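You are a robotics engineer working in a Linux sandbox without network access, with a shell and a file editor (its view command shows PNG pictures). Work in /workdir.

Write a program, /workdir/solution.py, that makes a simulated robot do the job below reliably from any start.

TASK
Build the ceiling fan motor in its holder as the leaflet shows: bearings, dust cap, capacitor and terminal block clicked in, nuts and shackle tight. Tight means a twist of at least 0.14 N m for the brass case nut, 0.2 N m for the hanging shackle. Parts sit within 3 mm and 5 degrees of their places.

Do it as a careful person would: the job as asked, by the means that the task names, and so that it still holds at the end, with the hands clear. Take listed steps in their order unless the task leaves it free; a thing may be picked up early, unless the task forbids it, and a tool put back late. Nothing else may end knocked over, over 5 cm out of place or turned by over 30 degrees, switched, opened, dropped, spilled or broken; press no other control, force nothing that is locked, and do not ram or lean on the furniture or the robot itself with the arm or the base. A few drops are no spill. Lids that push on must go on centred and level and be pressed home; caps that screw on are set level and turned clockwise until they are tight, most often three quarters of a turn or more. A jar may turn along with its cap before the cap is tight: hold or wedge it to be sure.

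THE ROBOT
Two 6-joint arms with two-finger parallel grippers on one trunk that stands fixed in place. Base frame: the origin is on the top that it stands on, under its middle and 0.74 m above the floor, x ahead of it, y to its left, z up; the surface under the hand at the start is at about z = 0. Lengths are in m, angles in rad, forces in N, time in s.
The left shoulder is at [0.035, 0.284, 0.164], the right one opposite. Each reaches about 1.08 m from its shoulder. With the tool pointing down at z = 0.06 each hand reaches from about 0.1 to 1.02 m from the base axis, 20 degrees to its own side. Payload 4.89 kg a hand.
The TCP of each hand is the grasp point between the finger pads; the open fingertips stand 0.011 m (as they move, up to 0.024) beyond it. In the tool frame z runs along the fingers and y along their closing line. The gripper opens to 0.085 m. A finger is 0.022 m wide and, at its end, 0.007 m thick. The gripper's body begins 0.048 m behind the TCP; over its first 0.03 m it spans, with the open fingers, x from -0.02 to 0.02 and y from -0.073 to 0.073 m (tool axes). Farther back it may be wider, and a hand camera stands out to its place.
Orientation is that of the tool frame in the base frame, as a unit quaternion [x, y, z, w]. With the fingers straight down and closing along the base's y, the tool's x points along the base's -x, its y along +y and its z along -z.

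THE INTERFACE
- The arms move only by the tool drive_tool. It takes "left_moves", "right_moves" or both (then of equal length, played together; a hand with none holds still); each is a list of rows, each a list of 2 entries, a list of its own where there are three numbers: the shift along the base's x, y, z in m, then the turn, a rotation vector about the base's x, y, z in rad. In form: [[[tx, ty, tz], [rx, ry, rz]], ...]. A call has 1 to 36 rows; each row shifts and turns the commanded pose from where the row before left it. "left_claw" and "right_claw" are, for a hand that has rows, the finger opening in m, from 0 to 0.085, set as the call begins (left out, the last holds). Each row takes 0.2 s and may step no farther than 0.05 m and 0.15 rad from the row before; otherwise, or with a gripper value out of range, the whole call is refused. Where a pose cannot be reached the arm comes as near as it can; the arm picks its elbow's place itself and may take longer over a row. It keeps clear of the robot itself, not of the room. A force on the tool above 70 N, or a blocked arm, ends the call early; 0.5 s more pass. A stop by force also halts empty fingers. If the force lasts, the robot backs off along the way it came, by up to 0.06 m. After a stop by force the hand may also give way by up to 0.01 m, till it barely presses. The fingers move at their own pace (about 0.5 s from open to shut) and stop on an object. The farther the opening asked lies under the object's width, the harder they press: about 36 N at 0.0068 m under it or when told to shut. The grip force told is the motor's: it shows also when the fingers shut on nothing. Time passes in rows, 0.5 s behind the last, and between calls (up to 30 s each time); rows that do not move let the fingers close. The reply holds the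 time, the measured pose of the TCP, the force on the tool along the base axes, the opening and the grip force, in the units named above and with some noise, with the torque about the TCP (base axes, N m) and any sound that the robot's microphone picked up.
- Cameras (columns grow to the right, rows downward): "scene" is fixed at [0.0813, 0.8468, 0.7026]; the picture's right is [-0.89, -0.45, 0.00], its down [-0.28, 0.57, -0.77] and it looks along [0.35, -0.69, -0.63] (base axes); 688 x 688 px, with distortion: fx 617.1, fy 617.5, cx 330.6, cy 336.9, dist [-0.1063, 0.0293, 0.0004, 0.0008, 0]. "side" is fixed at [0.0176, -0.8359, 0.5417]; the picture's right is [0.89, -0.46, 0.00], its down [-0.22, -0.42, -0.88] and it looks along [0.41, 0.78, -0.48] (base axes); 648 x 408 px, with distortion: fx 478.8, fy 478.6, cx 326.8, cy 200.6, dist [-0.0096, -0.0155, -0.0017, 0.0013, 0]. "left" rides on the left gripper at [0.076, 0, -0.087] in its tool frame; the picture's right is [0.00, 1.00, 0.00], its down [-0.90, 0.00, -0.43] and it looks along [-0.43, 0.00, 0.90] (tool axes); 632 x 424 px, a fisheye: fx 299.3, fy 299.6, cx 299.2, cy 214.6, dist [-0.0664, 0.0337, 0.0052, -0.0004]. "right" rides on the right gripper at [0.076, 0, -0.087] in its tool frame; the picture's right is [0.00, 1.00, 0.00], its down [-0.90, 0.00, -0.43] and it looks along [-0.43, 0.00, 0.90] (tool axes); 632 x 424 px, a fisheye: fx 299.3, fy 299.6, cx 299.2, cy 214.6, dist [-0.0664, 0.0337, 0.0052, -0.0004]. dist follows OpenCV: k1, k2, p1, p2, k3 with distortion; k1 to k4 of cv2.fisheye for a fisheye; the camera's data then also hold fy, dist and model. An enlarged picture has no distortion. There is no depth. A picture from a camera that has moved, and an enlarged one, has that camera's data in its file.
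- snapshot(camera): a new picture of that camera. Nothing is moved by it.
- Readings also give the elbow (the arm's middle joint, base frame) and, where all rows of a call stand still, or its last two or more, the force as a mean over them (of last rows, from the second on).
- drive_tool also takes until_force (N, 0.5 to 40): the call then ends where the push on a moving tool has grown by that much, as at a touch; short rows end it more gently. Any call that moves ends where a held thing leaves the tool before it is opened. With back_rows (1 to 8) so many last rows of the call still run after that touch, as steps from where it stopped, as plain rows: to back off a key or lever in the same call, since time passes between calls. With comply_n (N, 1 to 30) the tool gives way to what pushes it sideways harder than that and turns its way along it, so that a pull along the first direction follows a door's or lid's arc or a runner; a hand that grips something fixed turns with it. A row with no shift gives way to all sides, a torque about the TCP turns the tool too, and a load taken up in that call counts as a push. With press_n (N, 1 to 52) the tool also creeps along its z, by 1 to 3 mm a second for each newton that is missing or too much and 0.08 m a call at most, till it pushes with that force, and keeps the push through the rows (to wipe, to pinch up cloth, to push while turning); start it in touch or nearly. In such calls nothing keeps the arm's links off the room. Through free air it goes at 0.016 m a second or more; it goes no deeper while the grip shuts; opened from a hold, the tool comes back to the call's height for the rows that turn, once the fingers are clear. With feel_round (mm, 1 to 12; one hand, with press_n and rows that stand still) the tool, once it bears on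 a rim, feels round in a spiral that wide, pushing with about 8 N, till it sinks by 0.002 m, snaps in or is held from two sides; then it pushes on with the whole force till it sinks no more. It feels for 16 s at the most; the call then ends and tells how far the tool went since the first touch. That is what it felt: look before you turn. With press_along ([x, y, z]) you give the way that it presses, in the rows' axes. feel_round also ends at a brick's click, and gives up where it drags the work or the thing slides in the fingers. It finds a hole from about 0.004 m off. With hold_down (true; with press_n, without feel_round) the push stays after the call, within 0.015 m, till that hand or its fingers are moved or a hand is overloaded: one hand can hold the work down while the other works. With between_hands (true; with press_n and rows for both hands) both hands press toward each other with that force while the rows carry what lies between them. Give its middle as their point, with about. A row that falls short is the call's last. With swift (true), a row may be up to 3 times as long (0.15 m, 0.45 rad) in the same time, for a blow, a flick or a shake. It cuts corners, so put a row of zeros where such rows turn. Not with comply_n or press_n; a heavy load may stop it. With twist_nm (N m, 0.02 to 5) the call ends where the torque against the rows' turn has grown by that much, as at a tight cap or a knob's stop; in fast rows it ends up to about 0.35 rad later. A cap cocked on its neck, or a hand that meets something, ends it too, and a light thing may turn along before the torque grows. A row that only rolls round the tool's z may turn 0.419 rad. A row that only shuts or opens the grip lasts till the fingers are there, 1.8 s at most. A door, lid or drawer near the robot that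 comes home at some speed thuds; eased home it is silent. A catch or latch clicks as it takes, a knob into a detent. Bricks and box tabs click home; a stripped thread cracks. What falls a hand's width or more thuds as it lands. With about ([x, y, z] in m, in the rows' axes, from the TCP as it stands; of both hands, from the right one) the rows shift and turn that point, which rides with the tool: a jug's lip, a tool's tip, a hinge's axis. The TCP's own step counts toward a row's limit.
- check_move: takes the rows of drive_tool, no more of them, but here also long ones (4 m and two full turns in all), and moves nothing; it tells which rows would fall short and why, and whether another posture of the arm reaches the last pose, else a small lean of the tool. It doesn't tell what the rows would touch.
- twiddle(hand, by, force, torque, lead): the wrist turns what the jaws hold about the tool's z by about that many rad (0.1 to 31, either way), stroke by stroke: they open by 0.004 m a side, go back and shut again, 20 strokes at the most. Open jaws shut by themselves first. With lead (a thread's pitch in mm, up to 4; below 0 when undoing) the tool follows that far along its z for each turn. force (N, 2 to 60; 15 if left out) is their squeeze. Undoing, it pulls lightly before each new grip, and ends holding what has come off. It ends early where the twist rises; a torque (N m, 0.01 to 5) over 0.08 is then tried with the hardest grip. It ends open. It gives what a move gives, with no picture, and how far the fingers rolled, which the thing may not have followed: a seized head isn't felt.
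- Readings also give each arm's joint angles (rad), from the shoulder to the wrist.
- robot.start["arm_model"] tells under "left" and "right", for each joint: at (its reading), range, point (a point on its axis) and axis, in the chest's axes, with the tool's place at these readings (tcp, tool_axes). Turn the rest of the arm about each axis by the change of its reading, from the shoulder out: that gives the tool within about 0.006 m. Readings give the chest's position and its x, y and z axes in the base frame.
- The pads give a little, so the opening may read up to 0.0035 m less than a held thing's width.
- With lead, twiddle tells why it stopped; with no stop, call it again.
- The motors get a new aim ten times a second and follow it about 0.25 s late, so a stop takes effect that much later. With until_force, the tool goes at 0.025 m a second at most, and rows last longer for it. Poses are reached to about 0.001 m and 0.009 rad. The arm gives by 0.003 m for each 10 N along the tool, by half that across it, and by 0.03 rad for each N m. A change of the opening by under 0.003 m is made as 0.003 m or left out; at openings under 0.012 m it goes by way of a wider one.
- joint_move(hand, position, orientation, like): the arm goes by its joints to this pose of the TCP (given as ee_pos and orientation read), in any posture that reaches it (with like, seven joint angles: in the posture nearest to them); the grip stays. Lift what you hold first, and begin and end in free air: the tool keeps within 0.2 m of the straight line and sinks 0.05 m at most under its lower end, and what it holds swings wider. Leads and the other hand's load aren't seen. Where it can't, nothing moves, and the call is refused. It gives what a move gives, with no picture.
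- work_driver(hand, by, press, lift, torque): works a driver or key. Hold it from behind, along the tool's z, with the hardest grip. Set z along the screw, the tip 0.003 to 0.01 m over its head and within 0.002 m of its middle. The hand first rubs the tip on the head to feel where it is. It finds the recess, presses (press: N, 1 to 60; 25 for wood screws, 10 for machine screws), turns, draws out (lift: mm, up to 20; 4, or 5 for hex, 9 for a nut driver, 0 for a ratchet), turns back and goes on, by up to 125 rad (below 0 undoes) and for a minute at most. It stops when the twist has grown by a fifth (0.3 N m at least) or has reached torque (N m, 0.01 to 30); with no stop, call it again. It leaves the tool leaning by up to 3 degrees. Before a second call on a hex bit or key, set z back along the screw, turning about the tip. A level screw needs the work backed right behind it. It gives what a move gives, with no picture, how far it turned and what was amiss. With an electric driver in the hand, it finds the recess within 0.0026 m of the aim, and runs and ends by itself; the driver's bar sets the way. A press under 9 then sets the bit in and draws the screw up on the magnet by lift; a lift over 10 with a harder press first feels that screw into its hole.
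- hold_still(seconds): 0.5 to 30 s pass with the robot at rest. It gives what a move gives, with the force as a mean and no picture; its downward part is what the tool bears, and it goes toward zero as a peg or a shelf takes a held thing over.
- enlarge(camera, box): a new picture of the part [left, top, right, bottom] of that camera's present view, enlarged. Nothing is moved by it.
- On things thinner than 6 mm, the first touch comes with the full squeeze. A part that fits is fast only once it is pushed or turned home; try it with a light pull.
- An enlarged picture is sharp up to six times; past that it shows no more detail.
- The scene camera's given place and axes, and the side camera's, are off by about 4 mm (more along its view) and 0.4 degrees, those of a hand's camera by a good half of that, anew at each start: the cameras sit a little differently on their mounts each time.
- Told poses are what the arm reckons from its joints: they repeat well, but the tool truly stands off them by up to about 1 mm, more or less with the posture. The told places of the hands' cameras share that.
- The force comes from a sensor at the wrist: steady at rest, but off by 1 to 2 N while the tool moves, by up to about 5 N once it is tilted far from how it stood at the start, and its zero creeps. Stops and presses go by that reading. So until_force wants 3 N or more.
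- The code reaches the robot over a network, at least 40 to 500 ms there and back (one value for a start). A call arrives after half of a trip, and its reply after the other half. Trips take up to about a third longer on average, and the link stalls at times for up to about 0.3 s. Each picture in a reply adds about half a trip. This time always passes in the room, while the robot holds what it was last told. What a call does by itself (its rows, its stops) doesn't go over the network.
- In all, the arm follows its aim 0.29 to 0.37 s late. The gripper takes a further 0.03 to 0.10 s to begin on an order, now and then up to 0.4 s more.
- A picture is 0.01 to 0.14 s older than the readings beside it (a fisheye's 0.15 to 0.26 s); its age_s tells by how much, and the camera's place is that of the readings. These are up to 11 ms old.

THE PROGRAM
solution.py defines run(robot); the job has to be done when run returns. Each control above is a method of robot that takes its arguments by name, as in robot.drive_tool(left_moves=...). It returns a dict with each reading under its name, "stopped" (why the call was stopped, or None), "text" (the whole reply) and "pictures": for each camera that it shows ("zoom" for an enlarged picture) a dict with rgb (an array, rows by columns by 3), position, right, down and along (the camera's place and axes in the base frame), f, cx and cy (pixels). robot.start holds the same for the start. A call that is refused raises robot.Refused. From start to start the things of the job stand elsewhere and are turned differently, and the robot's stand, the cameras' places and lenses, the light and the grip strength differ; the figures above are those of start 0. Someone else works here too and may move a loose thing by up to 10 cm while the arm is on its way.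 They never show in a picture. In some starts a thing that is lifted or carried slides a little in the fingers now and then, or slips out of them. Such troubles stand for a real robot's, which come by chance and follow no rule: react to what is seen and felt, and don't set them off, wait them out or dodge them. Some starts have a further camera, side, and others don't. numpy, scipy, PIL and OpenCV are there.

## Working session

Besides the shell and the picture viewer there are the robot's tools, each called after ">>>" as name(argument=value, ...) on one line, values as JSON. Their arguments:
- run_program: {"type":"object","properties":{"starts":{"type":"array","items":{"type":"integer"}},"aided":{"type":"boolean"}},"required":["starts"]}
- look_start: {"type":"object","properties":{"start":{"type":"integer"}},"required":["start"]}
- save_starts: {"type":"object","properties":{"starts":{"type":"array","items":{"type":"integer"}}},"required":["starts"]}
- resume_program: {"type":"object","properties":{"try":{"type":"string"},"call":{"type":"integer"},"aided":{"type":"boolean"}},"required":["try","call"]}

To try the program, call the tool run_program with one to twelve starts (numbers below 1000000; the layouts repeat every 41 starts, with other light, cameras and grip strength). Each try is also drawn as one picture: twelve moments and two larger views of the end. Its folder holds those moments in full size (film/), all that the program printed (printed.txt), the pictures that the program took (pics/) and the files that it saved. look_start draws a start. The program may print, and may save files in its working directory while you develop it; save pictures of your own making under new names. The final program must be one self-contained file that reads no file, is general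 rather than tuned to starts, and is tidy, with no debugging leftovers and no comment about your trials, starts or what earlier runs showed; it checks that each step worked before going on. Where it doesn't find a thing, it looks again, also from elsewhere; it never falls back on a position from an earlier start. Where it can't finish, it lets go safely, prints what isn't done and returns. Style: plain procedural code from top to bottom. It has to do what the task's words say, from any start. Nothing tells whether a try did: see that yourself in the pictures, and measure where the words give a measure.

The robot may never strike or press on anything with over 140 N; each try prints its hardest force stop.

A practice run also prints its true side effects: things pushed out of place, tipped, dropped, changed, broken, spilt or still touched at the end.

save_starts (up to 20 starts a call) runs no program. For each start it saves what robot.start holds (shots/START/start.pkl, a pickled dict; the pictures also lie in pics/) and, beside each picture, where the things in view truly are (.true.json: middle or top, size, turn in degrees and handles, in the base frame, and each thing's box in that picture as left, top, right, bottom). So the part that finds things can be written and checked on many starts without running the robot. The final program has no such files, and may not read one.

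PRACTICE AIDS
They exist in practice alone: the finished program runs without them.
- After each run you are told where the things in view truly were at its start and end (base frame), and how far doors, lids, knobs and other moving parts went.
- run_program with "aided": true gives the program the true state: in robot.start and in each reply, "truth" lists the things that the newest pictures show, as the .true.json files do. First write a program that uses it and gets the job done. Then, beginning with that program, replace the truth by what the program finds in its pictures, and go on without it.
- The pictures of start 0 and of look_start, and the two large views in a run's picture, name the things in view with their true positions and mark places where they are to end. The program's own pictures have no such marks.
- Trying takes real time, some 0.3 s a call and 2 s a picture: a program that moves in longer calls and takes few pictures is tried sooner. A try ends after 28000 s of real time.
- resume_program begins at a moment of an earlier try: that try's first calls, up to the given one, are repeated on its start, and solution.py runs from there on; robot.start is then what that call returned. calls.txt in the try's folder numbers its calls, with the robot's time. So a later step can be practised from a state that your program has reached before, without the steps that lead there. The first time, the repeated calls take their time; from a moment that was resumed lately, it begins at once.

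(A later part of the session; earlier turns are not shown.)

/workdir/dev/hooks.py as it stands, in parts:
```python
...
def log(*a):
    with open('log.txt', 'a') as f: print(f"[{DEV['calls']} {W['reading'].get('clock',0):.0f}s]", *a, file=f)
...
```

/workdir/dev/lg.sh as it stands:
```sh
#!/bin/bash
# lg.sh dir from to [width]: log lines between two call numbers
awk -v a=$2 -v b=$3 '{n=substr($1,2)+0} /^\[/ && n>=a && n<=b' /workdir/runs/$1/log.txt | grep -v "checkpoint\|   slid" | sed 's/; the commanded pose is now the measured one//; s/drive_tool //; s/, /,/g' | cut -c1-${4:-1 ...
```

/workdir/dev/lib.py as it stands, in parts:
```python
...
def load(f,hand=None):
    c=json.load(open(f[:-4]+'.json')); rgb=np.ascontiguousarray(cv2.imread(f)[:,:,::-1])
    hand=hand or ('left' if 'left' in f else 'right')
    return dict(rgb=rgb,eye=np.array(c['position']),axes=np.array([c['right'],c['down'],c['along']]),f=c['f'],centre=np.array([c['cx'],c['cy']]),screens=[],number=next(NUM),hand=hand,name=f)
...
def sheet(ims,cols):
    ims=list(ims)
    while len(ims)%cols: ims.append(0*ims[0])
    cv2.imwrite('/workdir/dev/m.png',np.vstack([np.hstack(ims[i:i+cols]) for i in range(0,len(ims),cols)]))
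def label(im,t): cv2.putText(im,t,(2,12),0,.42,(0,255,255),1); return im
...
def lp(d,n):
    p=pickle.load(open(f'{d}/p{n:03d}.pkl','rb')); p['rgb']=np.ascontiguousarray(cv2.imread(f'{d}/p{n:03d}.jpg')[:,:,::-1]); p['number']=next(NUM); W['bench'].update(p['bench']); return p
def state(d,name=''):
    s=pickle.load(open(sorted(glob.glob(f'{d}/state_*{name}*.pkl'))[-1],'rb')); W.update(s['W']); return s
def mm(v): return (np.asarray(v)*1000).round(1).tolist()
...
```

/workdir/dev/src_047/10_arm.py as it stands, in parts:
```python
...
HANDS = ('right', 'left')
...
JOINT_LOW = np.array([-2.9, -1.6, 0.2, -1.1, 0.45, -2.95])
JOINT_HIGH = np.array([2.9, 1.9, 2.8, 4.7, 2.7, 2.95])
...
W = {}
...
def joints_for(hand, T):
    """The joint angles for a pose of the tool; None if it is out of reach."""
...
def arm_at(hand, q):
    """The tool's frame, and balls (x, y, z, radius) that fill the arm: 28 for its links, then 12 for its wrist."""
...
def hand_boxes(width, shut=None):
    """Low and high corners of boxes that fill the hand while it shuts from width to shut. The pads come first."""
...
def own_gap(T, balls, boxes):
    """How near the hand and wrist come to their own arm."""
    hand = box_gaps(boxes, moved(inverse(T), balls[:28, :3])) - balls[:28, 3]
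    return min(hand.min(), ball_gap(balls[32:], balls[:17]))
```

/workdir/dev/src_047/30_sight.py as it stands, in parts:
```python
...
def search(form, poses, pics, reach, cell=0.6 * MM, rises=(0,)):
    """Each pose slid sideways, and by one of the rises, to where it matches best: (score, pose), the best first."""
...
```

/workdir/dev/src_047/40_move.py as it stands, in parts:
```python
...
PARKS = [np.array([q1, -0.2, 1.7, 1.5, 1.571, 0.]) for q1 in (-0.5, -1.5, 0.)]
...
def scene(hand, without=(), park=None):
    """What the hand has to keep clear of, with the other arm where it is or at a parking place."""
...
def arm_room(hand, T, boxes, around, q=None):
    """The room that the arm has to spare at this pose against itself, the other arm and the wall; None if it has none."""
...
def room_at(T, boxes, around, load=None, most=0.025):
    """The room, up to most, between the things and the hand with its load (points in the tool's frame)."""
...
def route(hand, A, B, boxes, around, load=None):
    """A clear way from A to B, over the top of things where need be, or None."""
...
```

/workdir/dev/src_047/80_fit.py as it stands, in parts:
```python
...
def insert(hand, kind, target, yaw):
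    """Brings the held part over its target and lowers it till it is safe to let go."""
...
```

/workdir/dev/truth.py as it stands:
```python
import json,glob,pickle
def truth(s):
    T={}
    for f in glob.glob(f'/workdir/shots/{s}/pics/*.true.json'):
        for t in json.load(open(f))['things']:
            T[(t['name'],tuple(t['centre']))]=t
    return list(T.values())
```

```bash
cd /workdir && cat src/30_sight.py; grep -h "felt" runs/04[7]_start*/log.txt runs/039_start*/log.txt | head -40
```

```text
# ---------------------------------------------------------------- pictures and matching shapes to them

def project(pic, points):
    v = (points - pic['eye']) @ pic['axes'].T
    return v[..., :2] / v[..., 2:] * pic['f'] + pic['centre']


def ray_at(pic, uv):
    return unit(np.r_[(np.asarray(uv) - pic['centre']) / pic['f'], 1] @ pic['axes'])


def on_level(pic, uv, z):
    ray = ray_at(pic, uv)
    return pic['eye'] + ray * (z - pic['eye'][2]) / ray[2]


def in_view(pic, points, border=4):
    uv = project(pic, points)
    ahead = (points - pic['eye']) @ pic['axes'][2] > 0.02
    return ahead & (uv.min(-1) > border) & (uv.max(-1) < len(pic['rgb']) - 1 - border)


def hidden(eye, points, faces):
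    """Which points lie behind one of the faces, seen from the eye."""
    corners = (faces - eye).astype(np.float32)
    normals = np.cross(corners[:, 2] - corners[:, 0], corners[:, 3] - corners[:, 1])
    front = (normals * corners[:, 0]).sum(1) < 0
    corners, normals = corners[front], normals[front]
    rays = ((points - eye) * (1 - 0.0006 / norm(points - eye))[:, None]).astype(np.float32)
    hit = rays @ normals.T < (normals * corners[:, 0]).sum(1)
    for i in range(4):
        hit &= rays @ np.cross(corners[:, i], corners[:, i - 1] - corners[:, i]).T >= 0
    return hit.any(1)


def seen(form, T, pic, points):
    """Which of a shape's points (in its own frame) the picture shows."""
    world = moved(T, points)
    good = in_view(pic, world)
    good[good] = ~hidden(moved(inverse(T), pic['eye']), points[good], form['faces'])
    for screen in pic['screens']:
        good[good] = ~hidden(pic['eye'], world[good], screen)
    return good


def thinned(rows, most):
    return rows if len(rows) <= most else rows[(np.arange(most) * 0.618034 % 1 * len(rows)).astype(int)]


def outline(form, T, pic, most=900):
    """The shape's edges in the picture: their points, pixels, normals in the picture and lengths."""
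    e = form['edges']
    to_eye = moved(inverse(T), pic['eye']) - e[:, :3]
    one, two = (e[:, 6:9] * to_eye).sum(1) > 0, (e[:, 9:12] * to_eye).sum(1) > 0
    e = thinned(e[(one != two) | (one & (e[:, 12] > 0))], most)
    e = e[seen(form, T, pic, e[:, :3])]
    points = moved(T, e[:, :3])
    uv = project(pic, points)
    along = project(pic, points + e[:, 3:6] @ T[:3, :3].T * MM) - uv
    return points, uv, unit(along)[:, ::-1] * [1, -1], norm(along) * e[:, 13]


def painted(form, T, pic, most=300):
    """The shape's painted skin in the picture: pixels, paints and areas."""
    s = form['skin']
    facing = (s[:, 3:6] * unit(moved(inverse(T), pic['eye']) - s[:, :3])).sum(1)
    s = thinned(np.c_[s, facing][(facing > 0.1) & (s[:, 7] > 0)], most)
    s = s[seen(form, T, pic, s[:, :3])]
    return project(pic, moved(T, s[:, :3])), s[:, 7].astype(int), s[:, 6] * s[:, 8]


def tones(rgb):
    r, g, b = np.moveaxis(rgb.astype(np.float32) + 4, -1, 0)
    return np.stack([np.log(r + g + b), np.log(r / g), np.log(g / b)], -1)


def paint_map(tone, paint):
    """How well each pixel's tone matches a paint, from 0 to 1."""
    out = np.ones(tone.shape[:-1], np.float32)
    for i, ((low, high), soft) in enumerate(zip(PAINTS[paint], (0.3, 0.08, 0.1))):
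        out *= np.clip(np.minimum(tone[..., i] - low, high - tone[..., i]) / soft + 0.5, 0, 1)
    return out


def make_layer(pic, scale, name):
    if name == 'soft':
        return cv2.GaussianBlur(np.sqrt(pic['rgb'].astype(np.float32) + 4), (0, 0), scale)
    small = cv2.resize(pic['rgb'].astype(np.float32), None, fx=1 / scale, fy=1 / scale, interpolation=cv2.INTER_AREA)
    if name == 'edges':
        soft = cv2.GaussianBlur(np.sqrt(small + 4), (0, 0), 0.7)
        gx, gy = cv2.Sobel(soft, -1, 1, 0) / 8, cv2.Sobel(soft, -1, 0, 1) / 8
        xx, xy, yy = (gx * gx).sum(2), (gx * gy).sum(2), (gy * gy).sum(2)
        out = np.dstack([xx - yy, 2 * xy]) / (xx + yy + 0.06 + 0.12 * np.sqrt(xx + yy))[..., None]
    else:
        out = paint_map(tones(cv2.GaussianBlur(small, (0, 0), 0.7)) - W['bench'][pic['hand']], name)[..., None]
    return np.pad(out, ((64, 64), (64, 64), (0, 0)))


def layer(pic, scale, name):
    """A map of the picture: blurred by scale ('soft'), or shrunk by it: its edges' doubled direction or a paint's share."""
    kept, key = W['layers'], (pic['number'], scale, name)
    kept[key] = kept.pop(key) if key in kept else make_layer(pic, scale, name)
    while sum(image.nbytes for image in kept.values()) > 6e7:
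        del kept[next(iter(kept))]
    return kept[key]


def slide_sum(image, uv, weights, shrink, reach):
    """The weighted sum of a layer at the pixels, for every shift of them up to reach."""
    u, v = np.round((uv + 0.5) / shrink - 0.5).astype(int).T + 64 - reach
    windows = np.lib.stride_tricks.sliding_window_view(image, (2 * reach + 1,) * 2, (0, 1))
    batches = [slice(first, first + 100) for first in range(0, len(uv), 100)]
    return sum(np.tensordot(weights[batch].astype(np.float32), windows[v[batch], u[batch]], 2) for batch in batches)


def match_map(form, T, pic, shrink, reach):
    """How well the shape matches the picture, by edges and by paint, for every shift of it up to reach."""
    _, uv, n, length = outline(form, T, pic, 500)
    if len(uv) < 20:
        return np.zeros((2 * reach + 1,) * 2)
    doubled = np.c_[n[:, 0] ** 2 - n[:, 1] ** 2, 2 * n[:, 0] * n[:, 1]] * (length / length.sum())[:, None]
    score = slide_sum(layer(pic, shrink, 'edges'), uv, doubled, shrink, reach)
    uv, paint, area = painted(form, T, pic)
    if len(uv) < 5:
        return score
    for i in set(paint):
        weights = area[paint == i, None] / area.sum()
        score += 0.7 * slide_sum(layer(pic, shrink, list(PAINTS)[i]), uv[paint == i], weights, shrink, reach)
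    return score / 1.7


def shrink_for(pic, T, cell):
    return max(1, int(round(cell * pic['f'] / norm(T[:3, 3] - pic['eye']))))


def spill(form, T, pic, shrink):
    """How much of the shape's main paint the picture shows just outside its outline."""
    points, uv, n, length = outline(form, T, pic, 150)
    side = np.c_[n, np.zeros(len(n))] @ pic['axes'] * 2.2 * MM
    beside = np.vstack([points + side, points - side])
    behind = moved(inverse(T), beside + unit(beside - pic['eye']) * 2 * form['size'])
    free = in_view(pic, beside) & ~hidden(moved(inverse(T), pic['eye']), behind, form['faces'])
    free[free] = ~hidden(pic['eye'], moved(T, behind[free]), pic['screens'][0])
    if free.sum() < 5 or form['paint'] in ('any', 'wood'):
        return 0.
    weights = np.tile(length, 2)[free, None]
    return slide_sum(layer(pic, shrink, form['paint']), project(pic, beside[free]), weights / weights.sum(), shrink, 0)[0, 0]


def match(form, T, pics, cell=0.4 * MM, alone=True):
    """How well the shape matches the pictures, up to 1. alone: nothing of its own colour should be round it."""
    scores = [match_map(form, T, pic, shrink_for(pic, T, cell), 0)[0, 0]
              - (0.4 * spill(form, T, pic, shrink_for(pic, T, cell)) if alone else 0) for pic in pics]
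    return float(np.mean(scores))


def evidence(form, T, pics):
    """The match, beyond what chance gives, weighted by how much of the shape's outline it rests on."""
    return (match(form, T, pics) - 0.2) * sum(outline(form, T, pic, 9000)[3].sum() for pic in pics)


def search(form, poses, pics, reach, cell=0.6 * MM, rises=(0,)):
    """Each pose slid sideways, and by one of the rises, to where it matches best: (score, pose), the best first."""
    middle = np.mean([moved(T, form['middle']) for T in poses], 0)
    across = np.arange(-int(reach / cell), int(reach / cell) + 1) * cell
    shifts = np.stack(np.meshgrid(across, across, rises), -1).reshape(-1, 3)
    maps = []
    for pic in pics:
        shrink = shrink_for(pic, frame(middle), cell)
        uv = np.clip(np.round((project(pic, middle + shifts) - project(pic, middle)) / shrink), -62, 62).astype(int)
        maps.append((pic, shrink, np.abs(uv).max(), uv + np.abs(uv).max()))
    found = []
    for T in poses:
        score = np.mean([match_map(form, T, pic, shrink, cells)[uv[:, 1], uv[:, 0]] for pic, shrink, cells, uv in maps], 0)
        found.append((float(score.max()), shifted(T, shifts[score.argmax()])))
    return sorted(found, key=lambda item: -item[0])


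def edge_offsets(form, T, pic, reach):
    """For the shape's edge points: which way and how far (m) the picture's nearest edge lies, and a weight."""
    points, uv, n, length = outline(form, T, pic)
    if len(points) < 20:
        return np.zeros((0, 3)), np.zeros((0, 3)), np.zeros(0), np.zeros(0)
    scale = pic['f'] / np.median((points - pic['eye']) @ pic['axes'][2])
    sigma = max(reach * scale, 1.)
    step = max(0.5, sigma / 5)
    blur = round(max(0.7, step), 1)
    d = np.arange(-14, 15) * step
    profile = 0
    for side in (-2, 0, 2):
        at = (uv[:, None] + d[:, None] * n[:, None] + side * n[:, None, ::-1] * [1, -1]).astype(np.float32)
        profile = profile + cv2.remap(layer(pic, blur, 'soft'), at, None, cv2.INTER_LINEAR, borderMode=cv2.BORDER_REPLICATE)
    slope = norm(profile[:, 2:] - profile[:, :-2]) / (6 * step) * max(blur, 1)
    before, here, after, d = slope[:, :-2], slope[:, 1:-1], slope[:, 2:], d[2:-2]
    merit = (here >= before) * (here > after) * here ** 2 / (here ** 2 + 0.06) * np.exp(-0.5 * (d / sigma) ** 2)
    i, j = np.arange(len(points)), merit.argmax(1)
    offset = d[j] + step * 0.5 * (after - before)[i, j] / np.maximum((2 * here - before - after)[i, j], 1e-6)
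    v = (points - pic['eye']) @ pic['axes'].T
    way = np.c_[n, -(n * v[:, :2]).sum(1) / v[:, 2]] @ pic['axes']
    return points, way, np.clip(offset, d[0], d[-1]) * v[:, 2] / pic['f'], merit[i, j] * length / length.sum()


def robust_step(J, offset, weight, reach, prior, drift):
    """The least squares step that moves edges by their offsets, held back by a prior, with outliers faded out."""
    step = np.zeros(J.shape[1])
    for _ in range(4):
        w = weight / (1 + ((offset - J @ step) / (0.5 * reach)) ** 2) * 40 / (0.15 * MM) ** 2
        step = np.linalg.solve(J.T @ (J * w[:, None]) + prior, J.T @ (w * offset) - prior @ drift)
    return step


def fit(form, T, pics, slack, axes=np.eye(3), reaches=(1.2, 0.8, 0.5, 0.35, 0.25)):
    """The pose near T that puts the shape's edges on those of the pictures.

    slack: how far it may be from T, in mm along and degrees about the three axes."""
    both = np.kron(np.eye(2), axes)
    prior = both @ np.diag((np.array(slack) * np.repeat([MM, np.pi / 180], 3)) ** -2.) @ both.T
    drift = np.zeros(6)
    for reach in reaches:
        middle = moved(T, form['middle'])
        points, way, offset, weight = map(np.concatenate, zip(*[edge_offsets(form, T, p, reach * MM) for p in pics]))
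        step = robust_step(np.c_[way, np.cross(points - middle, way)], offset, weight, reach * MM, prior, drift)
        T = shifted(turned(T, step[3:], middle), step[:3])
        drift += step
    return T
[878 2136s] felt [0.5, 0.6, -5.6]
[179 422s] felt [-0.7, -0.4, -16.2]
[978 2412s] felt [2.1, -0.4, -0.1]
[200 540s] felt [-0.3, -2.1, -8.1]
```

```bash
cd /workdir && grep -h -B1 "  slid p" runs/047_start*/log.txt runs/039_start*/log.txt > /dev/null; for d in runs/039_start* runs/047_start*; do awk -v d=$(basename $d) '/located shackle/{f=1} f && /in hand|  slid p/{print d, $0}' $d/log.txt; done | cut -c1-150; grep -n "shackle" -A14 src/20_shapes.py | sed -n 1,40p; cat dev/t36.py
```

```text
039_start10 [984 3050s] in hand p256 0.5 0.49 1 [0.1, 0.0, 0.1] [0.0, -0.0, -0.1]
039_start10 [984 3050s]   slid p256 0.5 0.54 1 [-0.5, 0.1, -3.4] [0.7, -26.8, -0.2]
039_start10 [999 3091s] in hand p260 0.6 0.55 1 [-0.0, 0.3, -0.0] [0.0, -0.0, 0.0]
039_start10 [999 3091s]   slid p260 0.6 0.63 1 [0.0, 0.1, 0.3] [0.4, 3.5, 0.1]
039_start10 [1018 3148s] in hand p266 0.44 0.54 1 [-0.1, 0.5, -0.1] [0.1, 0.0, 0.0]
039_start10 [1018 3148s]   slid p266 0.44 0.55 1 [-0.4, 0.4, 0.4] [0.1, 0.1, 0.3]
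039_start15 [853 2226s] in hand p200 0.49 0.51 1 [0.2, 0.1, 0.1] [0.0, -0.0, -0.1]
039_start15 [853 2226s]   slid p200 0.49 0.53 1 [-0.1, 0.1, 0.4] [0.1, -1.4, -0.3]
039_start15 [869 2268s] in hand p204 0.51 0.53 1 [0.5, 0.4, 0.4] [-0.0, -0.0, -0.0]
039_start15 [869 2268s]   slid p204 0.51 0.6 1 [0.4, 0.4, 1.1] [0.0, 2.3, 0.1]
039_start15 [888 2315s] in hand p210 0.02 0.14 0 [0.4, -0.3, 0.3] [0.0, 0.0, -0.1]
039_start15 [888 2315s]   slid p210 0.02 0.48 1 [0.3, -0.4, 0.8] [-0.3, -4.9, -0.3]
039_start16 [857 2336s] in hand p205 0.4 0.46 1 [-0.3, 0.5, -0.3] [0.1, -0.0, -0.0]
039_start16 [857 2336s]   slid p205 0.4 0.54 1 [1.6, 0.8, -2.5] [1.1, -3.3, -0.5]
039_start16 [885 2407s] in hand p213 0.53 0.59 1 [0.3, 0.2, 0.3] [0.0, 0.0, -0.0]
039_start16 [885 2407s]   slid p213 0.53 0.56 1 [0.4, 0.2, 0.7] [0.1, -0.9, -0.1]
039_start16 [904 2459s] in hand p219 0.44 0.45 1 [0.1, 0.2, 0.0] [-0.1, 0.0, 0.0]
039_start16 [904 2459s]   slid p219 0.44 0.47 1 [-0.5, 0.2, 0.4] [-0.3, 0.9, 0.1]
039_start17 [814 2092s] in hand p199 0.34 0.36 1 [-0.2, -0.2, -0.1] [-0.1, 0.0, 0.2]
039_start17 [814 2092s]   slid p199 0.34 0.7 2 [1.0, -1.1, -2.6] [0.4, 11.6, -0.7]
039_start17 [829 2134s] in hand p203 0.59 0.6 1 [0.3, -0.0, 0.3] [-0.0, -0.0, 0.0]
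039_start17 [829 2134s]   slid p203 0.59 0.58 1 [0.3, -0.1, 0.5] [-0.0, -1.0, 0.2]
039_start17 [848 2185s] in hand p209 0.45 0.45 1 [-0.2, -0.2, -0.1] [0.0, 0.0, 0.1]
039_start17 [848 2185s]   slid p209 0.45 0.48 1 [-2.5, -0.3, 0.4] [0.1, -7.6, -0.0]
039_start5 [899 2508s] in hand p228 0.41 0.53 1 [0.5, 0.6, 0.4] [-0.0, 0.0, -0.1]
039_start5 [899 2508s]   slid p228 0.41 0.58 1 [0.6, 0.6, 1.0] [-0.3, -1.0, -0.1]
039_start5 [918 2551s] in hand p234 0.51 0.56 1 [-0.4, 0.2, -0.2] [0.2, 0.0, -0.1]
039_start5 [918 2551s]   slid p234 0.51 0.56 1 [-0.9, 0.2, 0.6] [0.2, 0.3, 0.1]
039_start8 [818 2111s] in hand p202 0.48 0.46 1 [-0.4, 0.1, -0.2] [-0.0, 0.0, 0.1]
039_start8 [818 2111s]   slid p202 0.48 0.47 1 [-1.1, 0.1, 1.4] [-0.4, 0.4, -0.2]
039_start8 [837 2163s] in hand p208 0.37 0.38 0 [0.1, 0.0, 0.1] [-0.1, 0.0, -0.1]
039_start8 [837 2163s]   slid p208 0.37 0.4 1 [-0.0, 0.1, 0.3] [-0.2, -0.1, -0.4]
047_start1 [961 2331s] in hand p226 0.41 0.6 1 [0.4, -1.0, 0.3] [0.1, -0.0, -0.1]
047_start1 [961 2331s]   slid p226 0.41 0.63 2 [0.7, -1.3, 0.2] [0.1, -0.8, 0.6]
047_start1 [976 2366s] in hand p230 0.36 0.36 1 [-0.0, 0.0, -0.0] [0.1, -0.0, -0.1]
047_start1 [976 2366s]   slid p230 0.36 0.35 1 [0.6, -0.1, -0.7] [0.5, 1.3, -0.2]
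047_start1 [995 2413s] in hand p236 0.48 0.51 1 [-0.2, 0.0, -0.1] [0.1, 0.0, -0.0]
047_start1 [995 2413s]   slid p236 0.48 0.5 1 [-0.4, 0.1, 0.4] [0.1, -0.1, -0.1]
047_start11 [892 2288s] in hand p202 0.43 0.41 1 [0.1, -0.4, 0.1] [0.0, -0.0, 0.0]
047_start11 [892 2288s]   slid p202 0.43 0.52 1 [0.8, -0.3, -3.0] [-0.0, -15.7, 0.2]
047_start12 [863 2037s] in hand p213 0.37 0.48 1 [-0.6, 0.0, -0.4] [-0.0, -0.0, -0.0]
047_start12 [863 2037s]   slid p213 0.37 0.47 1 [0.0, -0.2, -0.7] [0.3, 0.5, 0.3]
047_start13 [890 2068s] in hand p212 0.45 0.55 1 [0.6, 0.2, 0.6] [-0.0, -0.0, -0.1]
047_start13 [890 2068s]   slid p212 0.45 0.57 1 [0.6, 0.2, 0.6] [-0.2, -0.9, -0.1]
047_start13 [905 2104s] in hand p216 0.5 0.58 1 [0.4, -0.0, 0.3] [0.1, -0.0, -0.1]
047_start13 [905 2104s]   slid p216 0.5 0.59 1 [0.5, -0.1, 0.9] [0.1, -1.1, -0.1]
047_start13 [924 2146s] in hand p222 0.52 0.51 1 [-0.2, -0.0, -0.1] [-0.0, -0.0, -0.0]
047_start13 [924 2146s]   slid p222 0.52 0.56 1 [-0.5, 0.1, 0.5] [0.3, -0.2, -0.0]
047_start14 [885 2123s] in hand p210 0.55 0.56 1 [0.4, 0.2, 0.3] [0.0, -0.0, 0.0]
047_start14 [885 2123s]   slid p210 0.55 0.61 1 [0.3, -0.0, 1.0] [0.5, 1.9, 0.4]
047_start14 [904 2167s] in hand p216 0.42 0.46 1 [0.0, 0.4, 0.0] [-0.2, -0.0, -0.0]
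047_start14 [904 2167s]   slid p216 0.42 0.48 1 [0.1, 0.5, -0.1] [-0.3, -0.1, -0.2]
047_start18 [843 2235s] in hand p202 0.5 0.55 1 [0.4, 0.1, 0.3] [0.0, -0.0, -0.0]
047_start18 [843 2235s]   slid p202 0.5 0.58 1 [0.2, 0.1, 0.6] [0.2, -1.1, -0.0]
047_start18 [862 2280s] in hand p208 0.43 0.45 1 [-0.3, -0.1, -0.2] [-0.2, -0.0, -0.0]
047_start18 [862 2280s]   slid p208 0.43 0.49 1 [-0.8, -0.1, 0.7] [-0.5, -0.1, 0.1]
047_start19 [839 1908s] in hand p198 0.55 0.56 1 [0.4, -0.2, 0.3] [0.1, -0.0, -0.0]
047_start19 [839 1908s]   slid p198 0.55 0.59 1 [-1.7, -0.3, 2.5] [-0.1, -2.4, -0.4]
047_start19 [854 1938s] in hand p202 0.59 0.6 1 [0.3, -0.0, 0.2] [0.0, -0.0, -0.0]
047_start19 [854 1938s]   slid p202 0.59 0.57 1 [0.6, -0.1, 1.1] [-0.3, 3.8, 0.2]
047_start19 [873 1981s] in hand p208 0.45 0.49 1 [-0.0, -0.3, -0.0] [0.3, -0.0, -0.1]
047_start19 [873 1981s]   slid p208 0.45 0.49 1 [0.4, -0.2, -0.1] [0.4, 0.4, -0.3]
047_start2 [841 2261s] in hand p205 0.3 0.31 0 [0.1, -0.2, 0.0] [-0.1, -0.0, 0.0]
047_start2 [841 2261s]   slid p205 0.3 0.34 1 [0.4, -0.2, -0.9] [-0.4, -1.2, -0.6]
047_start2 [860 2313s] in hand p211 0.46 0.46 1 [-0.2, 0.1, -0.1] [0.0, -0.0, -0.1]
047_start2 [860 2313s]   slid p211 0.46 0.46 1 [0.6, 0.3, -1.0] [0.1, -0.0, -0.2]
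047_start4 [804 1908s] in hand p186 0.43 0.5 1 [0.6, 0.5, 0.5] [-0.0, -0.0, 0.1]
047_start4 [804 1908s]   slid p186 0.43 0.54 1 [-0.7, 0.4, -0.0] [0.1, -29.9, 0.2]
047_start4 [819 1941s] in hand p190 0.49 0.55 1 [0.3, 0.4, 0.2] [0.0, -0.0, 0.1]
047_start4 [819 1941s]   slid p190 0.49 0.6 1 [0.5, 0.2, 1.1] [-0.1, 2.7, 0.6]
047_start4 [838 1985s] in hand p196 0.47 0.48 1 [0.1, -0.1, 0.0] [0.2, -0.0, -0.1]
047_start4 [838 1985s]   slid p196 0.47 0.49 1 [-0.2, -0.1, 0.5] [0.4, 0.0, -0.2]
047_start7 [899 2062s] in hand p212 0.5 0.54 1 [0.4, -0.1, 0.4] [-0.0, -0.0, 0.0]
047_start7 [899 2062s]   slid p212 0.5 0.56 1 [-0.0, -0.3, 0.5] [0.2, -4.2, 0.3]
047_start7 [914 2097s] in hand p216 0.56 0.58 1 [0.6, -0.0, 0.5] [0.0, -0.0, -0.0]
047_start7 [914 2097s]   slid p216 0.56 0.6 1 [0.5, -0.2, 1.1] [0.4, 2.3, 0.2]
047_start7 [933 2137s] in hand p222 0.45 0.48 1 [0.2, -0.2, 0.1] [-0.0, 0.0, -0.1]
047_start7 [933 2137s]   slid p222 0.45 0.47 1 [0.2, -0.2, 0.0] [-0.1, 0.2, -0.2]
047_start9 [955 2342s] in hand p230 0.29 0.33 0 [0.3, -0.2, 0.1] [-0.0, -0.0, -0.0]
047_start9 [955 2342s]   slid p230 0.29 0.35 1 [-0.3, -0.2, 1.4] [-0.6, -0.6, -0.4]
047_start9 [974 2389s] in hand p236 0.1 0.14 0 [-0.2, 0.5, -0.1] [0.0, -0.0, -0.0]
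047_start9 [974 2389s]   slid p236 0.1 0.35 0 [-1.7, -0.1, 0.1] [0.2, -18.5, 0.1]
151:        'shackle': ([lathe((0, 14, 'any'), (5, 14), (5, 0, 'metal'), (12.5, 0), (12.5, 17), (0, 17)),
152-                     brick(-12, 12, -13.2, 13.2, 17, 21, 'metal'), brick(-12, 12, -13.2, -11.2, 21, 53.5, 'metal'),
153-                     brick(-12, 12, 11.2, 13.2, 21, 53.5, 'metal'),
154-                     rod(4.2, -16.2, 16.2, 'any', 8, at=(0, 0, 41.6), turn=across),
155-                     lathe((0, -11, 'black'), (13.3, -11), (13.3, -7), (9, -2), (9, 2), (13.3, 7), (13.3, 11), (0, 11),
156-                           at=(0, 0, 41.6), turn=across, sides=24)], 2.5)}
157-    return {kind: shape(*made) for kind, made in pieces.items()}
# in-hand fit of the last insert before checkpoints named *_in
exec(open('/workdir/dev/lib.py').read())
ims=[]
def log(*a): print('   ',*a)
for a in sys.argv[1:]:
    d,name=a.split(':'); d='/workdir/runs/'+d; st=state(d,name+'_in'); W['layers']={}; pic=lp(d,st['n']); hand=pic['hand']
    thing=W['held'][hand]; thing['grip']=inverse(thing['plan']['G'])
    photo=lambda *a: pic; tool=lambda h: pic['tool']; holding=lambda h: 0
    print(a); look_in_hand(hand)
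    ims.append(label(overlay(form_of(thing),pic['tool']@thing['grip'],pic,300),a))
sheet(ims,4)awk: fatal: cannot open file `runs/039_start13/log.txt' for reading: No such file or directory
awk: fatal: cannot open file `runs/039_start14/log.txt' for reading: No such file or directory
```

```bash
cd /workdir && cat > dev/t40.py <<'E'
exec(open('/workdir/dev/lib.py').read())
ims=[]
for d,n in (('047_start13',222),('047_start7',222),('039_start15',210),('047_start9',236)):
    pic=lp('/workdir/runs/'+d,n); im=(255*(cv2.resize(pic['rgb'][:,:,::-1],(500,500),interpolation=3)/255.)**.8).astype(np.uint8)
    ims.append(label(im,f'{d} {n} w{mm(pic["width"])} f{pic["f"]:.0f} c{pic["centre"].round()}'))
sheet(ims,2)
E
python3 dev/t40.py
```

```text
(no output)
```

View /workdir/dev/m.png

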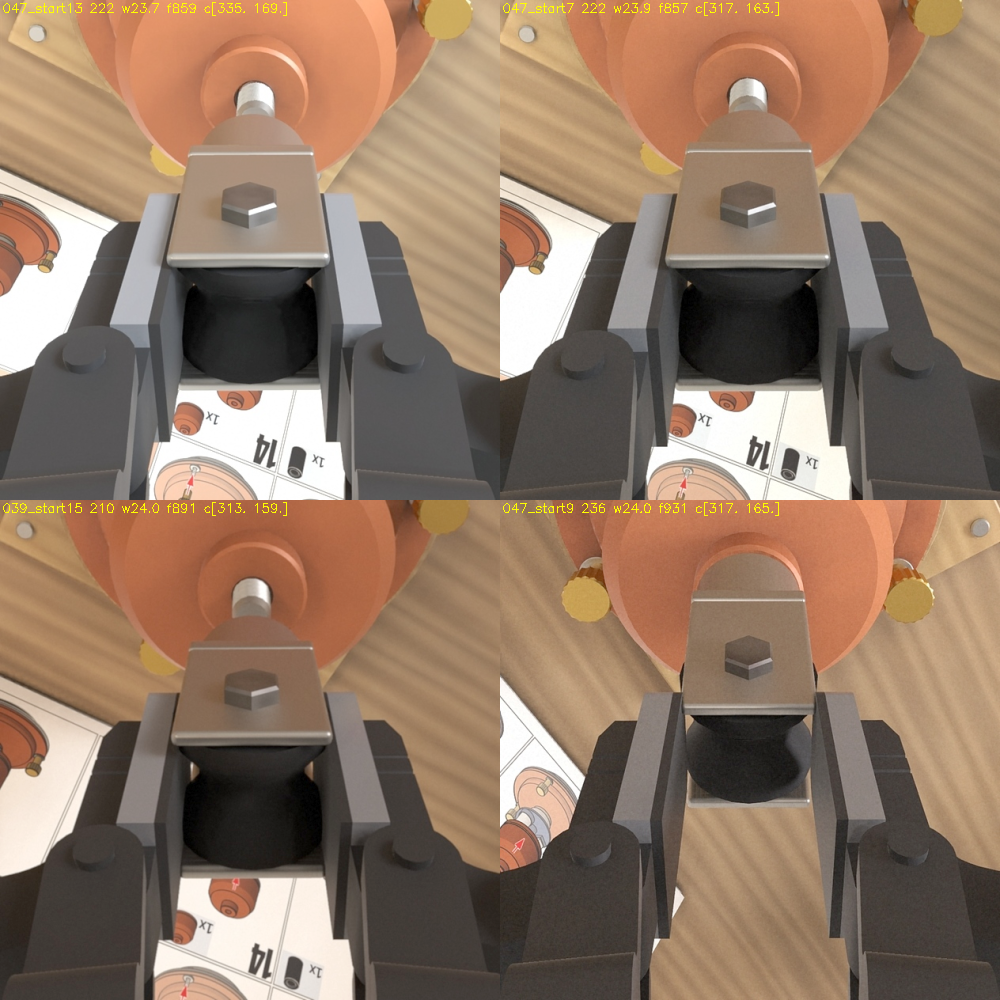

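```bash
cd /workdir && cat > dev/slides.py <<'E'
import glob,re,sys
for d in sorted(sum([glob.glob(f'/workdir/runs/{p}_start*/log.txt') for p in sys.argv[1:]],[])):
    L=open(d).read().split('\n'); kind=''
    for i,l in enumerate(L):
        m=re.search(r'hover (.*) p\d',l)
        if m: kind=m.group(1)
        if '] in hand' in l:
            a=l.split('in hand ')[1].split(); b=L[i+1].split('slid ')[1].split()
            t,f,s=float(a[1]),float(a[2]),float(b[2])
            fv=eval(re.search(r'\[[^\]]*\]',l.split('in hand ')[1]).group(0))
            if s>f+0.07 or f<0.25 or f>t+0.25:
                nxt=[x.split('s] ')[1][:38] for x in L[i+2:i+9] if re.search('slid to|set down|TROUBLE|felt',x)][:2]
                print(d.split('/')[-2][:3]+d.split('/')[-2][9:].rjust(3),kind[:9].ljust(9),a[0],t,f,s,' '.join(a[4:7]).replace(' ',''),'|',''.join(b[4:7]),b[8],[re.sub(r' \[.*','',n) for n in nxt])
E
python3 dev/slides.py 039 047
```

```text
039 10 rotor rin p048 0.5 0.56 0.8 [0.4,-0.0,0.2] | [0.2,-0.4,2.9] -0.1, ['slid to 34.9']
039 10 shackle   p260 0.6 0.55 0.63 [-0.0,0.3,-0.0] | [0.0,0.1,0.3] 3.5, ['set down 2.2']
039 15 rotor rin p042 0.32 0.44 0.68 [0.8,0.3,0.5] | [1.0,0.3,3.1] 1.0, ['slid to 34.4']
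039 15 terminal  p164 0.37 0.4 0.55 [-0.0,-0.2,-0.0] | [-0.2,-0.7,4.4] 11.4, ['set down 0.9']
039 15 shackle   p210 0.02 0.14 0.48 [0.4,-0.3,0.3] | [0.3,-0.4,0.8] -4.9, ['slid to 168.9']
039 16 rotor rin p037 0.47 0.56 0.79 [0.9,0.3,0.4] | [0.6,0.4,3.8] -0.4, ['slid to 33.5']
039 16 spacer    p053 0.52 0.56 0.68 [0.2,0.4,0.2] | [-1.7,0.2,2.9] -0.7, ['slid to 62.3', 'slid to 62.3']
039 16 shackle   p205 0.4 0.46 0.54 [-0.3,0.5,-0.3] | [1.6,0.8,-2.5] -3.3, ['set down -1.3']
039 17 rotor rin p036 0.37 0.41 0.57 [0.4,-0.2,-0.0] | [0.0,-0.2,2.1] -0.6, ['slid to 34.3']
039 17 shackle   p199 0.34 0.36 0.7 [-0.2,-0.2,-0.1] | [1.0,-1.1,-2.6] 11.6, ['set down 0.1']
039  5 rotor rin p036 0.39 0.45 0.71 [0.8,-0.1,0.4] | [0.7,0.1,3.2] -0.8, ['slid to 34.0']
039  8 rotor rin p036 0.51 0.56 0.66 [0.4,-0.4,0.6] | [0.4,-0.5,1.7] 0.4, ['slid to 34.2']
047  1 rotor rin p041 0.5 0.61 0.78 [1.0,0.7,0.8] | [0.8,0.6,2.9] 0.7, ['slid to 35.1']
047 11 rotor rin p036 0.61 0.63 0.81 [0.2,0.4,-0.0] | [0.0,0.4,2.2] 0.5, ['slid to 34.2']
047 11 nut       p106 0.65 0.63 0.75 [-0.1,-0.0,-0.1] | [-0.1,-0.2,-0.1] -5.9, ['set down 0.2']
047 11 canopy    p196 0.47 0.54 0.62 [0.4,0.0,0.0] | [0.9,-0.2,-1.2] -0.1, ['slid to 94.7']
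047 11 shackle   p202 0.43 0.41 0.52 [0.1,-0.4,0.1] | [0.8,-0.3,-3.0] -15.7, ['TROUBLE something lies in the way', 'TROUBLE no clear way for the right han']
047 12 rotor rin p040 0.49 0.52 0.82 [0.1,-0.2,-0.1] | [0.1,0.3,6.2] 2.4, ['slid to 33.6']
047 12 capacitor p186 0.32 0.34 0.62 [0.3,-0.1,0.2] | [1.3,0.1,2.0] 2.2, ['slid to 8.2', 'slid to 7.8']
047 13 rotor rin p040 0.49 0.52 0.79 [0.2,-0.2,0.4] | [-0.3,0.1,4.4] 0.7, ['slid to 33.1']
047 13 dust cap  p164 0.65 0.65 0.78 [0.1,-0.1,0.1] | [-1.3,-0.2,2.7] -1.3, ['slid to 78.7', 'slid to 78.7']
047 13 carrier p p174 0.51 0.53 0.8 [-0.1,-0.1,-0.2] | [-5.2,0.2,5.1] 0.8, ['slid to 92.6']
047 14 rotor rin p036 0.52 0.65 0.79 [0.7,-0.4,0.5] | [0.6,-0.4,1.5] -0.8, ['slid to 34.7']
047 14 washer    p076 0.7 0.78 0.86 [-0.3,0.4,-0.2] | [-0.8,0.5,0.1] 4.9, ['slid to 52.0']
047 14 terminal  p174 0.37 0.43 0.54 [0.3,0.1,0.3] | [-2.7,0.2,5.6] 4.6, ['set down -4.6']
047 18 rotor rin p036 0.6 0.59 0.77 [0.0,0.4,-0.1] | [-0.3,0.2,2.3] 0.7, ['slid to 34.1']
047 19 rotor rin p036 0.61 0.69 0.8 [0.1,0.4,0.5] | [-0.0,0.6,1.8] 0.3, ['slid to 35.1']
047  2 rotor rin p036 0.63 0.7 0.8 [0.2,0.2,0.5] | [0.2,0.1,0.9] -0.1, ['slid to 34.5']
047  2 capacitor p181 0.54 0.54 0.68 [-0.2,0.2,-0.1] | [-1.8,-0.2,4.7] 9.9, ['slid to 5.4']
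047  4 rotor rin p036 0.3 0.39 0.49 [0.7,-0.0,0.2] | [0.5,0.0,2.3] 0.4, ['slid to 35.2']
047  4 terminal  p152 0.4 0.4 0.68 [-0.1,0.1,-0.1] | [0.7,0.2,5.9] 25.5, ['slid to 1.1']
047  7 rotor rin p042 0.52 0.58 0.79 [-0.3,0.4,-0.0] | [-0.7,0.7,3.7] 1.0, ['slid to 33.7']
047  9 rotor rin p040 0.55 0.6 0.83 [0.4,0.5,0.3] | [0.3,0.3,2.8] 0.7, ['slid to 34.7']
047  9 stator    p048 0.47 0.6 0.68 [1.3,0.0,0.8] | [0.6,-0.0,3.9] 0.1, ['slid to 24.9', 'slid to 25.0']
047  9 dust cap  p176 0.27 0.25 0.84 [0.8,0.1,0.6] | [-3.5,0.2,-2.5] -4.0, ['slid to 77.1']
047  9 canopy    p220 0.53 0.61 0.7 [0.4,-0.1,0.1] | [1.0,-0.1,-1.5] -0.2, ['slid to 94.6']
047  9 shackle   p236 0.1 0.14 0.35 [-0.2,0.5,-0.1] | [-1.7,-0.1,0.1] -18.5, ['slid to 184.0', 'felt']
```

```bash
cd /workdir && grep "^\[893" runs/047_start11/log.txt | head -1; cat > dev/t41.py <<'E'
exec(open('/workdir/dev/lib.py').read())
def log(*a): print(*a)
for d in ('047_start6','047_start11'):
    s=state('/workdir/runs/'+d,'recovered'); W['shapes']=SH
    W['reading']={h+'_joint angles':np.insert(joints_for(h,W['aim'][h]),2,0) for h in HANDS}
    print(d,'case',mm(W['case']['T'][:3,3]),'wall',W['wall'],W['parked'],list(W['held']))
    A=W['aim']['right']; q=joints_for('right',A); print(mm(A[:3,3]),A[:3,:3].round(2).tolist(),q.round(2))
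    around=scene('right'); boxes=hand_boxes(0.085); balls=arm_at('right',q)[1]
    print('arm_room',arm_room('right',A,boxes,around),'room',room_at(A,boxes,around),'own',own_gap(A,balls,boxes),'reach',(balls[:,0]+balls[:,3]).max(),'low',(balls[20:,2]-balls[20:,3]).min(),'tree',(around['tree'].query(balls[20:,:3])[0]-balls[20:,3]).round(3))
    print(mm(balls[28:,:3]))
    for P in PARKS: print(arm_room('right',arm_at('right',P)[0],boxes,around), route('right',A,arm_at('right',P)[0],boxes,around) is not None)
E
python3 dev/t41.py; grep -n "WALL\|BENCH_SIDES\|LEAFLET\|JOINT_" src/*.py | head -20
```

```text
[893 2293s]    drive_tool {'until_force': 5} -> ['the right wrist leant on something, up to 42 N', 'hardest press of base, trunk or arm so far: 42 N', 'stops so far: 1', 'stopped in row 9 (right hand): the arm was blocked (hand on something outside); the commanded pose is now the measured one'] [582.1, -335.4, 38.0] F [1.3, 0.5, -0.9] M [-0.07, 0.12, 0.03] w 0.0328
src/10_arm.py:15:JOINT_LOW = np.array([-2.9, -1.6, 0.2, -1.1, 0.45, -2.95])
src/10_arm.py:16:JOINT_HIGH = np.array([2.9, 1.9, 2.8, 4.7, 2.7, 2.95])
src/10_arm.py:128:    return q if np.all(q > JOINT_LOW) and np.all(q < JOINT_HIGH) else None
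src/35_find.py:33:BENCH_SIDES = (-0.53, 0.44)
src/35_find.py:34:LEAFLET_FOOT, LEAFLET_TOP, LEAFLET_HALF = 0.165, (0.329, 0.265), 0.215
src/35_find.py:35:WALL = 0.36
src/35_find.py:77:        solids.append(W['case']['T'][:3, 3] + [(x, y, z) for x, z in ((LEAFLET_FOOT, 0), LEAFLET_TOP, (WALL, 0))
src/35_find.py:78:                                               for y in (-LEAFLET_HALF, LEAFLET_HALF)])
src/35_find.py:111:    return spot[0] > 0.03 and x < (LEAFLET_FOOT if abs(y) < LEAFLET_HALF - 0.01 else WALL) and BENCH_SIDES[0] < y < BENCH_SIDES[1] + 0.015
src/35_find.py:166:    spots.sort(key=lambda spot: spot[1] > (W['case']['T'][1, 3] + BENCH_SIDES[1] if 'case' in W else 1) - 0.012 or any(
src/40_move.py:17:    slope = [(LEAFLET_FOOT + s * (LEAFLET_TOP[0] - LEAFLET_FOOT), s * LEAFLET_TOP[1]) for s in np.linspace(0, 1, 32)]
src/40_move.py:18:    points = [(x, y, z) for x, z in slope for y in np.linspace(-LEAFLET_HALF, LEAFLET_HALF, 44)]
src/40_move.py:19:    points += [(x, y, z) for x0, z in slope[::2] for x in np.arange(x0, WALL, 0.02) for y in (-LEAFLET_HALF, LEAFLET_HALF)]
src/40_move.py:20:    points += [(x, BENCH_SIDES[1] + y, z) for x in np.arange(-0.12, WALL, 0.015)
src/50_look.py:59:        W['surroundings'], W['wall'] = surroundings(), W['case']['T'][0, 3] + WALL
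src/60_grip.py:119:    return all(room is not None for room in rooms) and abs(joints_for(hand, T)[5]) < JOINT_HIGH[5] - 0.12Traceback (most recent call last):
  File "/workdir/dev/t41.py", line 5, in <module>
    W['reading']={h+'_joint angles':np.insert(joints_for(h,W['aim'][h]),2,0) for h in HANDS}
                                    ~~~~~~~~~^^^^^^^^^^^^^^^^^^^^^^^^^^^^^^^
    raise IndexError(f"index {obj} is out of bounds for axis {axis} "
                     f"with size {N}")
IndexError: index 2 is out of bounds for axis 0 with size 1
```

```bash
cd /workdir && cat > dev/t41.py <<'E'
exec(open('/workdir/dev/lib.py').read())
def log(*a): print(*a)
LO,HI=JOINT_LOW.copy(),JOINT_HIGH.copy()
for d in ('047_start6','047_start11'):
    s=state('/workdir/runs/'+d,'recovered'); W['shapes']=SH
    JOINT_LOW[:],JOINT_HIGH[:]=LO-1,HI+1
    W['reading']={h+'_joint angles':np.insert(joints_for(h,W['aim'][h]),2,0) for h in HANDS}
    print(d,'case',mm(W['case']['T'][:3,3]),'wall',W['wall'],W['parked'],list(W['held']))
    A=W['aim']['right']; q=joints_for('right',A); print(mm(A[:3,3]),A[:3,:3].round(2).tolist(),q.round(3))
    around=scene('right'); boxes=hand_boxes(0.085); balls=arm_at('right',q)[1]
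    print('arm_room',arm_room('right',A,boxes,around),'room',room_at(A,boxes,around),'own',own_gap(A,balls,boxes),'reach',(balls[:,0]+balls[:,3]).max(),'low',(balls[20:,2]-balls[20:,3]).min(),'tree',(around['tree'].query(balls[20:,:3])[0]-balls[20:,3]).round(3))
    print(mm(balls[28:,:3]))
    JOINT_LOW[:],JOINT_HIGH[:]=LO,HI
    for P in PARKS: print(arm_room('right',arm_at('right',P)[0],boxes,around), route('right',A,arm_at('right',P)[0],boxes,around) is not None)
E
python3 dev/t41.py; python3 - <<'E'
import pickle,glob
s=pickle.load(open(glob.glob('/workdir/shots/*/start.pkl')[0],'rb'))
for j in s['arm_model']['right']['joints'] if isinstance(s['arm_model']['right'],dict) and 'joints' in s['arm_model']['right'] else [s['arm_model']['right']]: print(j)
E
```

```text
047_start6 case [314.9, -120.1, 0.0] wall 0.67436995413656 {'right': None, 'left': 1} []
[521.0, -436.6, 103.3] [[0.87, -0.5, 0.0], [-0.5, -0.87, 0.0], [-0.0, -0.0, -1.0]] [-0.331  0.079  2.159  2.237  1.57  -2.951]
arm_room 0.04727755897147457 room 0.025 own 0.14459714674949647 reach 0.5660346293191971 low 0.2103058307595863 tree [0.473 0.44  0.408 0.378 0.35  0.325 0.303 0.285 0.279 0.253 0.227 0.203
 0.174 0.179 0.153 0.146 0.132 0.12  0.108 0.097]
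[[376.4, -549.9, 345.3], [388.3, -515.2, 345.3], [400.2, -480.5, 345.3], [412.2, -445.8, 345.3], [402.8, -396.1, 345.3], [443.0, -409.9, 345.3], [483.2, -423.7, 345.3], [521.0, -436.7, 370.3], [521.0, -436.7, 341.6], [521.0, -436.7, 312.8], [521.0, -436.7, 284.1], [521.0, -436.7, 255.3]]
0.10674898695945742 False
0.10674898695945742 False
0.10674898695945742 False
047_start11 case [365.5, -20.0, 0.0] wall 0.7261595023121625 {'right': None, 'left': 0} []
[582.1, -335.1, 27.4] [[-0.9, -0.0, -0.43], [-0.0, 1.0, -0.0], [0.43, -0.0, -0.9]] [-0.078  0.537  1.694  1.789  1.607 -0.074]
arm_room None room 0.01395165 own 0.13386108362674715 reach 0.7416047662122012 low 0.11971313728161469 tree [0.449 0.417 0.381 0.347 0.314 0.283 0.255 0.23  0.221 0.187 0.153 0.122
 0.105 0.076 0.056 0.054 0.054 0.054 0.054 0.055]
[[583.8, -480.9, 288.8], [586.6, -444.3, 288.8], [589.5, -407.8, 288.8], [592.3, -371.2, 288.8], [573.2, -325.6, 299.5], [611.5, -328.6, 281.3], [649.8, -331.6, 263.1], [696.6, -334.3, 268.6], [684.3, -334.4, 242.6], [671.9, -334.5, 216.7], [659.6, -334.6, 190.7], [647.3, -334.6, 164.7]]
0.10674898695945742 False
0.10674898695945742 False
0.10674898695945742 False
{'at': [-0.06388, 0.17314, 0.0, 1.49453, 1.66749, 1.57115, -0.06423], 'range': [[-2.96706, 2.96706], [-1.65806, 1.95477], [0.0, 0.0], [0.03491, 2.86234], [-1.15192, 4.76475], [-2.96706, 2.96706], [-3.05433, 3.05433]], 'point': [[0.06, -0.42, 0.0], [0.0688, -0.2823, 0.0], [0.0688, -0.2823, 0.0], [0.1335, -0.4177, 0.4187], [0.5229, -0.4426, 0.3807], [0.531, -0.3158, 0.3807], [0.6308, -0.3223, 0.2807]], 'axis': [[0.0, 0.0, 1.0], [0.0638, 0.998, 0.0], [0.0, 0.0, 0.0], [0.0638, 0.998, 0.0], [-0.0638, -0.998, 0.0], [-0.998, 0.0638, 0.0003], [-0.0004, -0.0004, -1.0]], 'slides': [False, False, False, False, False, False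, False], 'tcp': [0.6307, -0.3223, 0.1386], 'tool_axes': [[-1.0, -0.0003, 0.0004], [-0.0003, 1.0, -0.0004], [-0.0004, -0.0004, -1.0]]}
```

```bash
cd /workdir && dev/lg.sh 047_start1 735 760 170; echo ...; dev/lg.sh 047_start1 795 850 170; echo; dev/lg.sh 047_start2 715 728 170
```

```text
[737 1758s] sight carrier plate p170 0.78 [0.2,-0.3,-0.2] [-0.1,0.3,-0.1]
[737 1758s]     true-est [0.7,0.4,0.3]
[740 1774s] hover terminal block p172 [0.54 0.54] here [0.3,-0.0,-0.1] [0.1,-0.0,-0.1] best [0.3,-0.0,-0.1]
[742 1779s] gripped [-0.1,0.1,0.2] width 30.0 30.0 32.5 [-1.4  1.2  0.4]
[747 1803s] TROUBLE the right hand stopped on its way: None
[749 1810s] in hand p173 0.56 0.56 1 [-0.2,-0.1,-0.1] [0.0,0.0,-0.0]
[751 1816s] set down 0.6
[758 1833s] inspect terminal block -> terminal block p174 0.7 [191.6,-384.1,8.6] moved 0.5 tilt 0.0 
[758 1833s] located terminal block 174 0.7 [191.6,-384.1,8.6] 0.0
[758 1833s] plan ['right',0,-30] 2.27 180.0
...
[795 1933s] inspect capacitor -> capacitor p182 0.86 [555.6,303.9,12.5] moved 0.8 tilt 90.0 
[795 1933s] located capacitor 182 0.86 [555.6,303.9,12.5] 90.0
[795 1933s] plan ['left',0,-50] 1.47 -165.0
[799 1942s] sight carrier plate p184 0.75 [0.0,-0.1,0.0] [1.9,1.4,0.8]
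[799 1942s]     true-est [0.3,0.9,0.1]
[801 1951s] hover capacitor p186 [0.87 0.87] here [0.4,-0.2,0.1] [-0.0,0.0,0.2] best [0.4,-0.2,0.1]
[803 1956s] gripped [0.3,0.0,0.3] width 24.8 25.2 33.4 [-0.4 -0.7  1.1]
[806 1965s] in hand p187 0.51 0.61 1 [0.5,0.2,0.3] [0.2,0.0,-0.2]
[808 1970s] slid to 7.9 [-0.2 -0.3  1.9]
[809 1972s] slid to 7.3 [ 0.2 -0.3  2.7]
[810 1974s] press pose [1.5,np.float32(-0.9),1.5,np.float32(-2.0),1.5,1.5,np.float32(-2.0),np.float32(-1.0),np.float32(-0.3)] 0.0 1.5
[814 1983s] press touch 5.2
[815 1986s]    {'press_n': 32,'press_along': [0,0,-1]} -> [] [351.7,-1.2,159.4] F [-7.4,1.3,27.9] M [0.12,0.43,-0.07] w 0.0164
[815 1986s] pressed [-1.4,-1.2,-0.5]
[818 1990s] height after press 0.6 False
[818 1990s] press pose [1.5,np.float32(-0.9),1.5,np.float32(-2.0),1.5,1.5,np.float32(-2.0),np.float32(-1.0),np.float32(-0.3)] 0.0 1.5
[822 1997s] press touch 2.4
[823 2000s]    {'press_n': 45,'press_along': [0,0,-1]} -> [] [352.7,0.2,160.3] F [-8.5,3.9,44.4] M [0.31,0.42,-0.12] w 0.016
[823 2000s] pressed [-0.4,0.2,0.4]
[826 2004s] height after press 0.6 False
[826 2004s] TROUBLE the capacitor does not click in
[831 2012s] sight capacitor p188 0.13 [5.3,3.7,0.6] [1.4,1.8,-0.1]
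[831 2012s] second look gone
[835 2018s] inspect capacitor -> NOT THERE p190 0.86 [357.4,3.9,119.5] moved 0.0 tilt 4.2 
[839 2032s] found near capacitor 0.85 [247.1,146.4,12.8]
[843 2038s] inspect capacitor -> capacitor p193 0.77 [247.6,147.5,12.5] moved 1.2 tilt 90.0 
[843 2038s] located capacitor 193 0.77 [247.6,147.5,12.5] 90.0
[847 2043s] inspect canopy -> canopy p195 0.7 [251.4,205.4,34.0] moved 1.7 tilt 0.0 true-est [0.6,-0.4,-0.0]
[847 2043s] move capacitor ['left',1,-10] 4.09 [369.5,141.8,12.5]
[849 2050s] hover capacitor p197 [0.82 0.82] here [-0.2,-0.4,0.2] [-0.0,-0.0,0.2] best [-0.2,-0.4,0.2]

[718 1955s] sight terminal block p168 0.65 [-0.2,0.4,0.3] [0.7,-0.1,0.2]
[723 1969s] inspect capacitor -> capacitor p170 0.82 [158.8,236.4,12.6] moved 3.6 tilt 90.0 
[723 1969s] located capacitor 170 0.82 [158.8,236.4,12.6] 90.0
[723 1969s] move capacitor ['left',0,-20] 4.12 [338.2,170.5,12.6]
[725 1980s] TROUBLE the left hand stopped on its way: None
```

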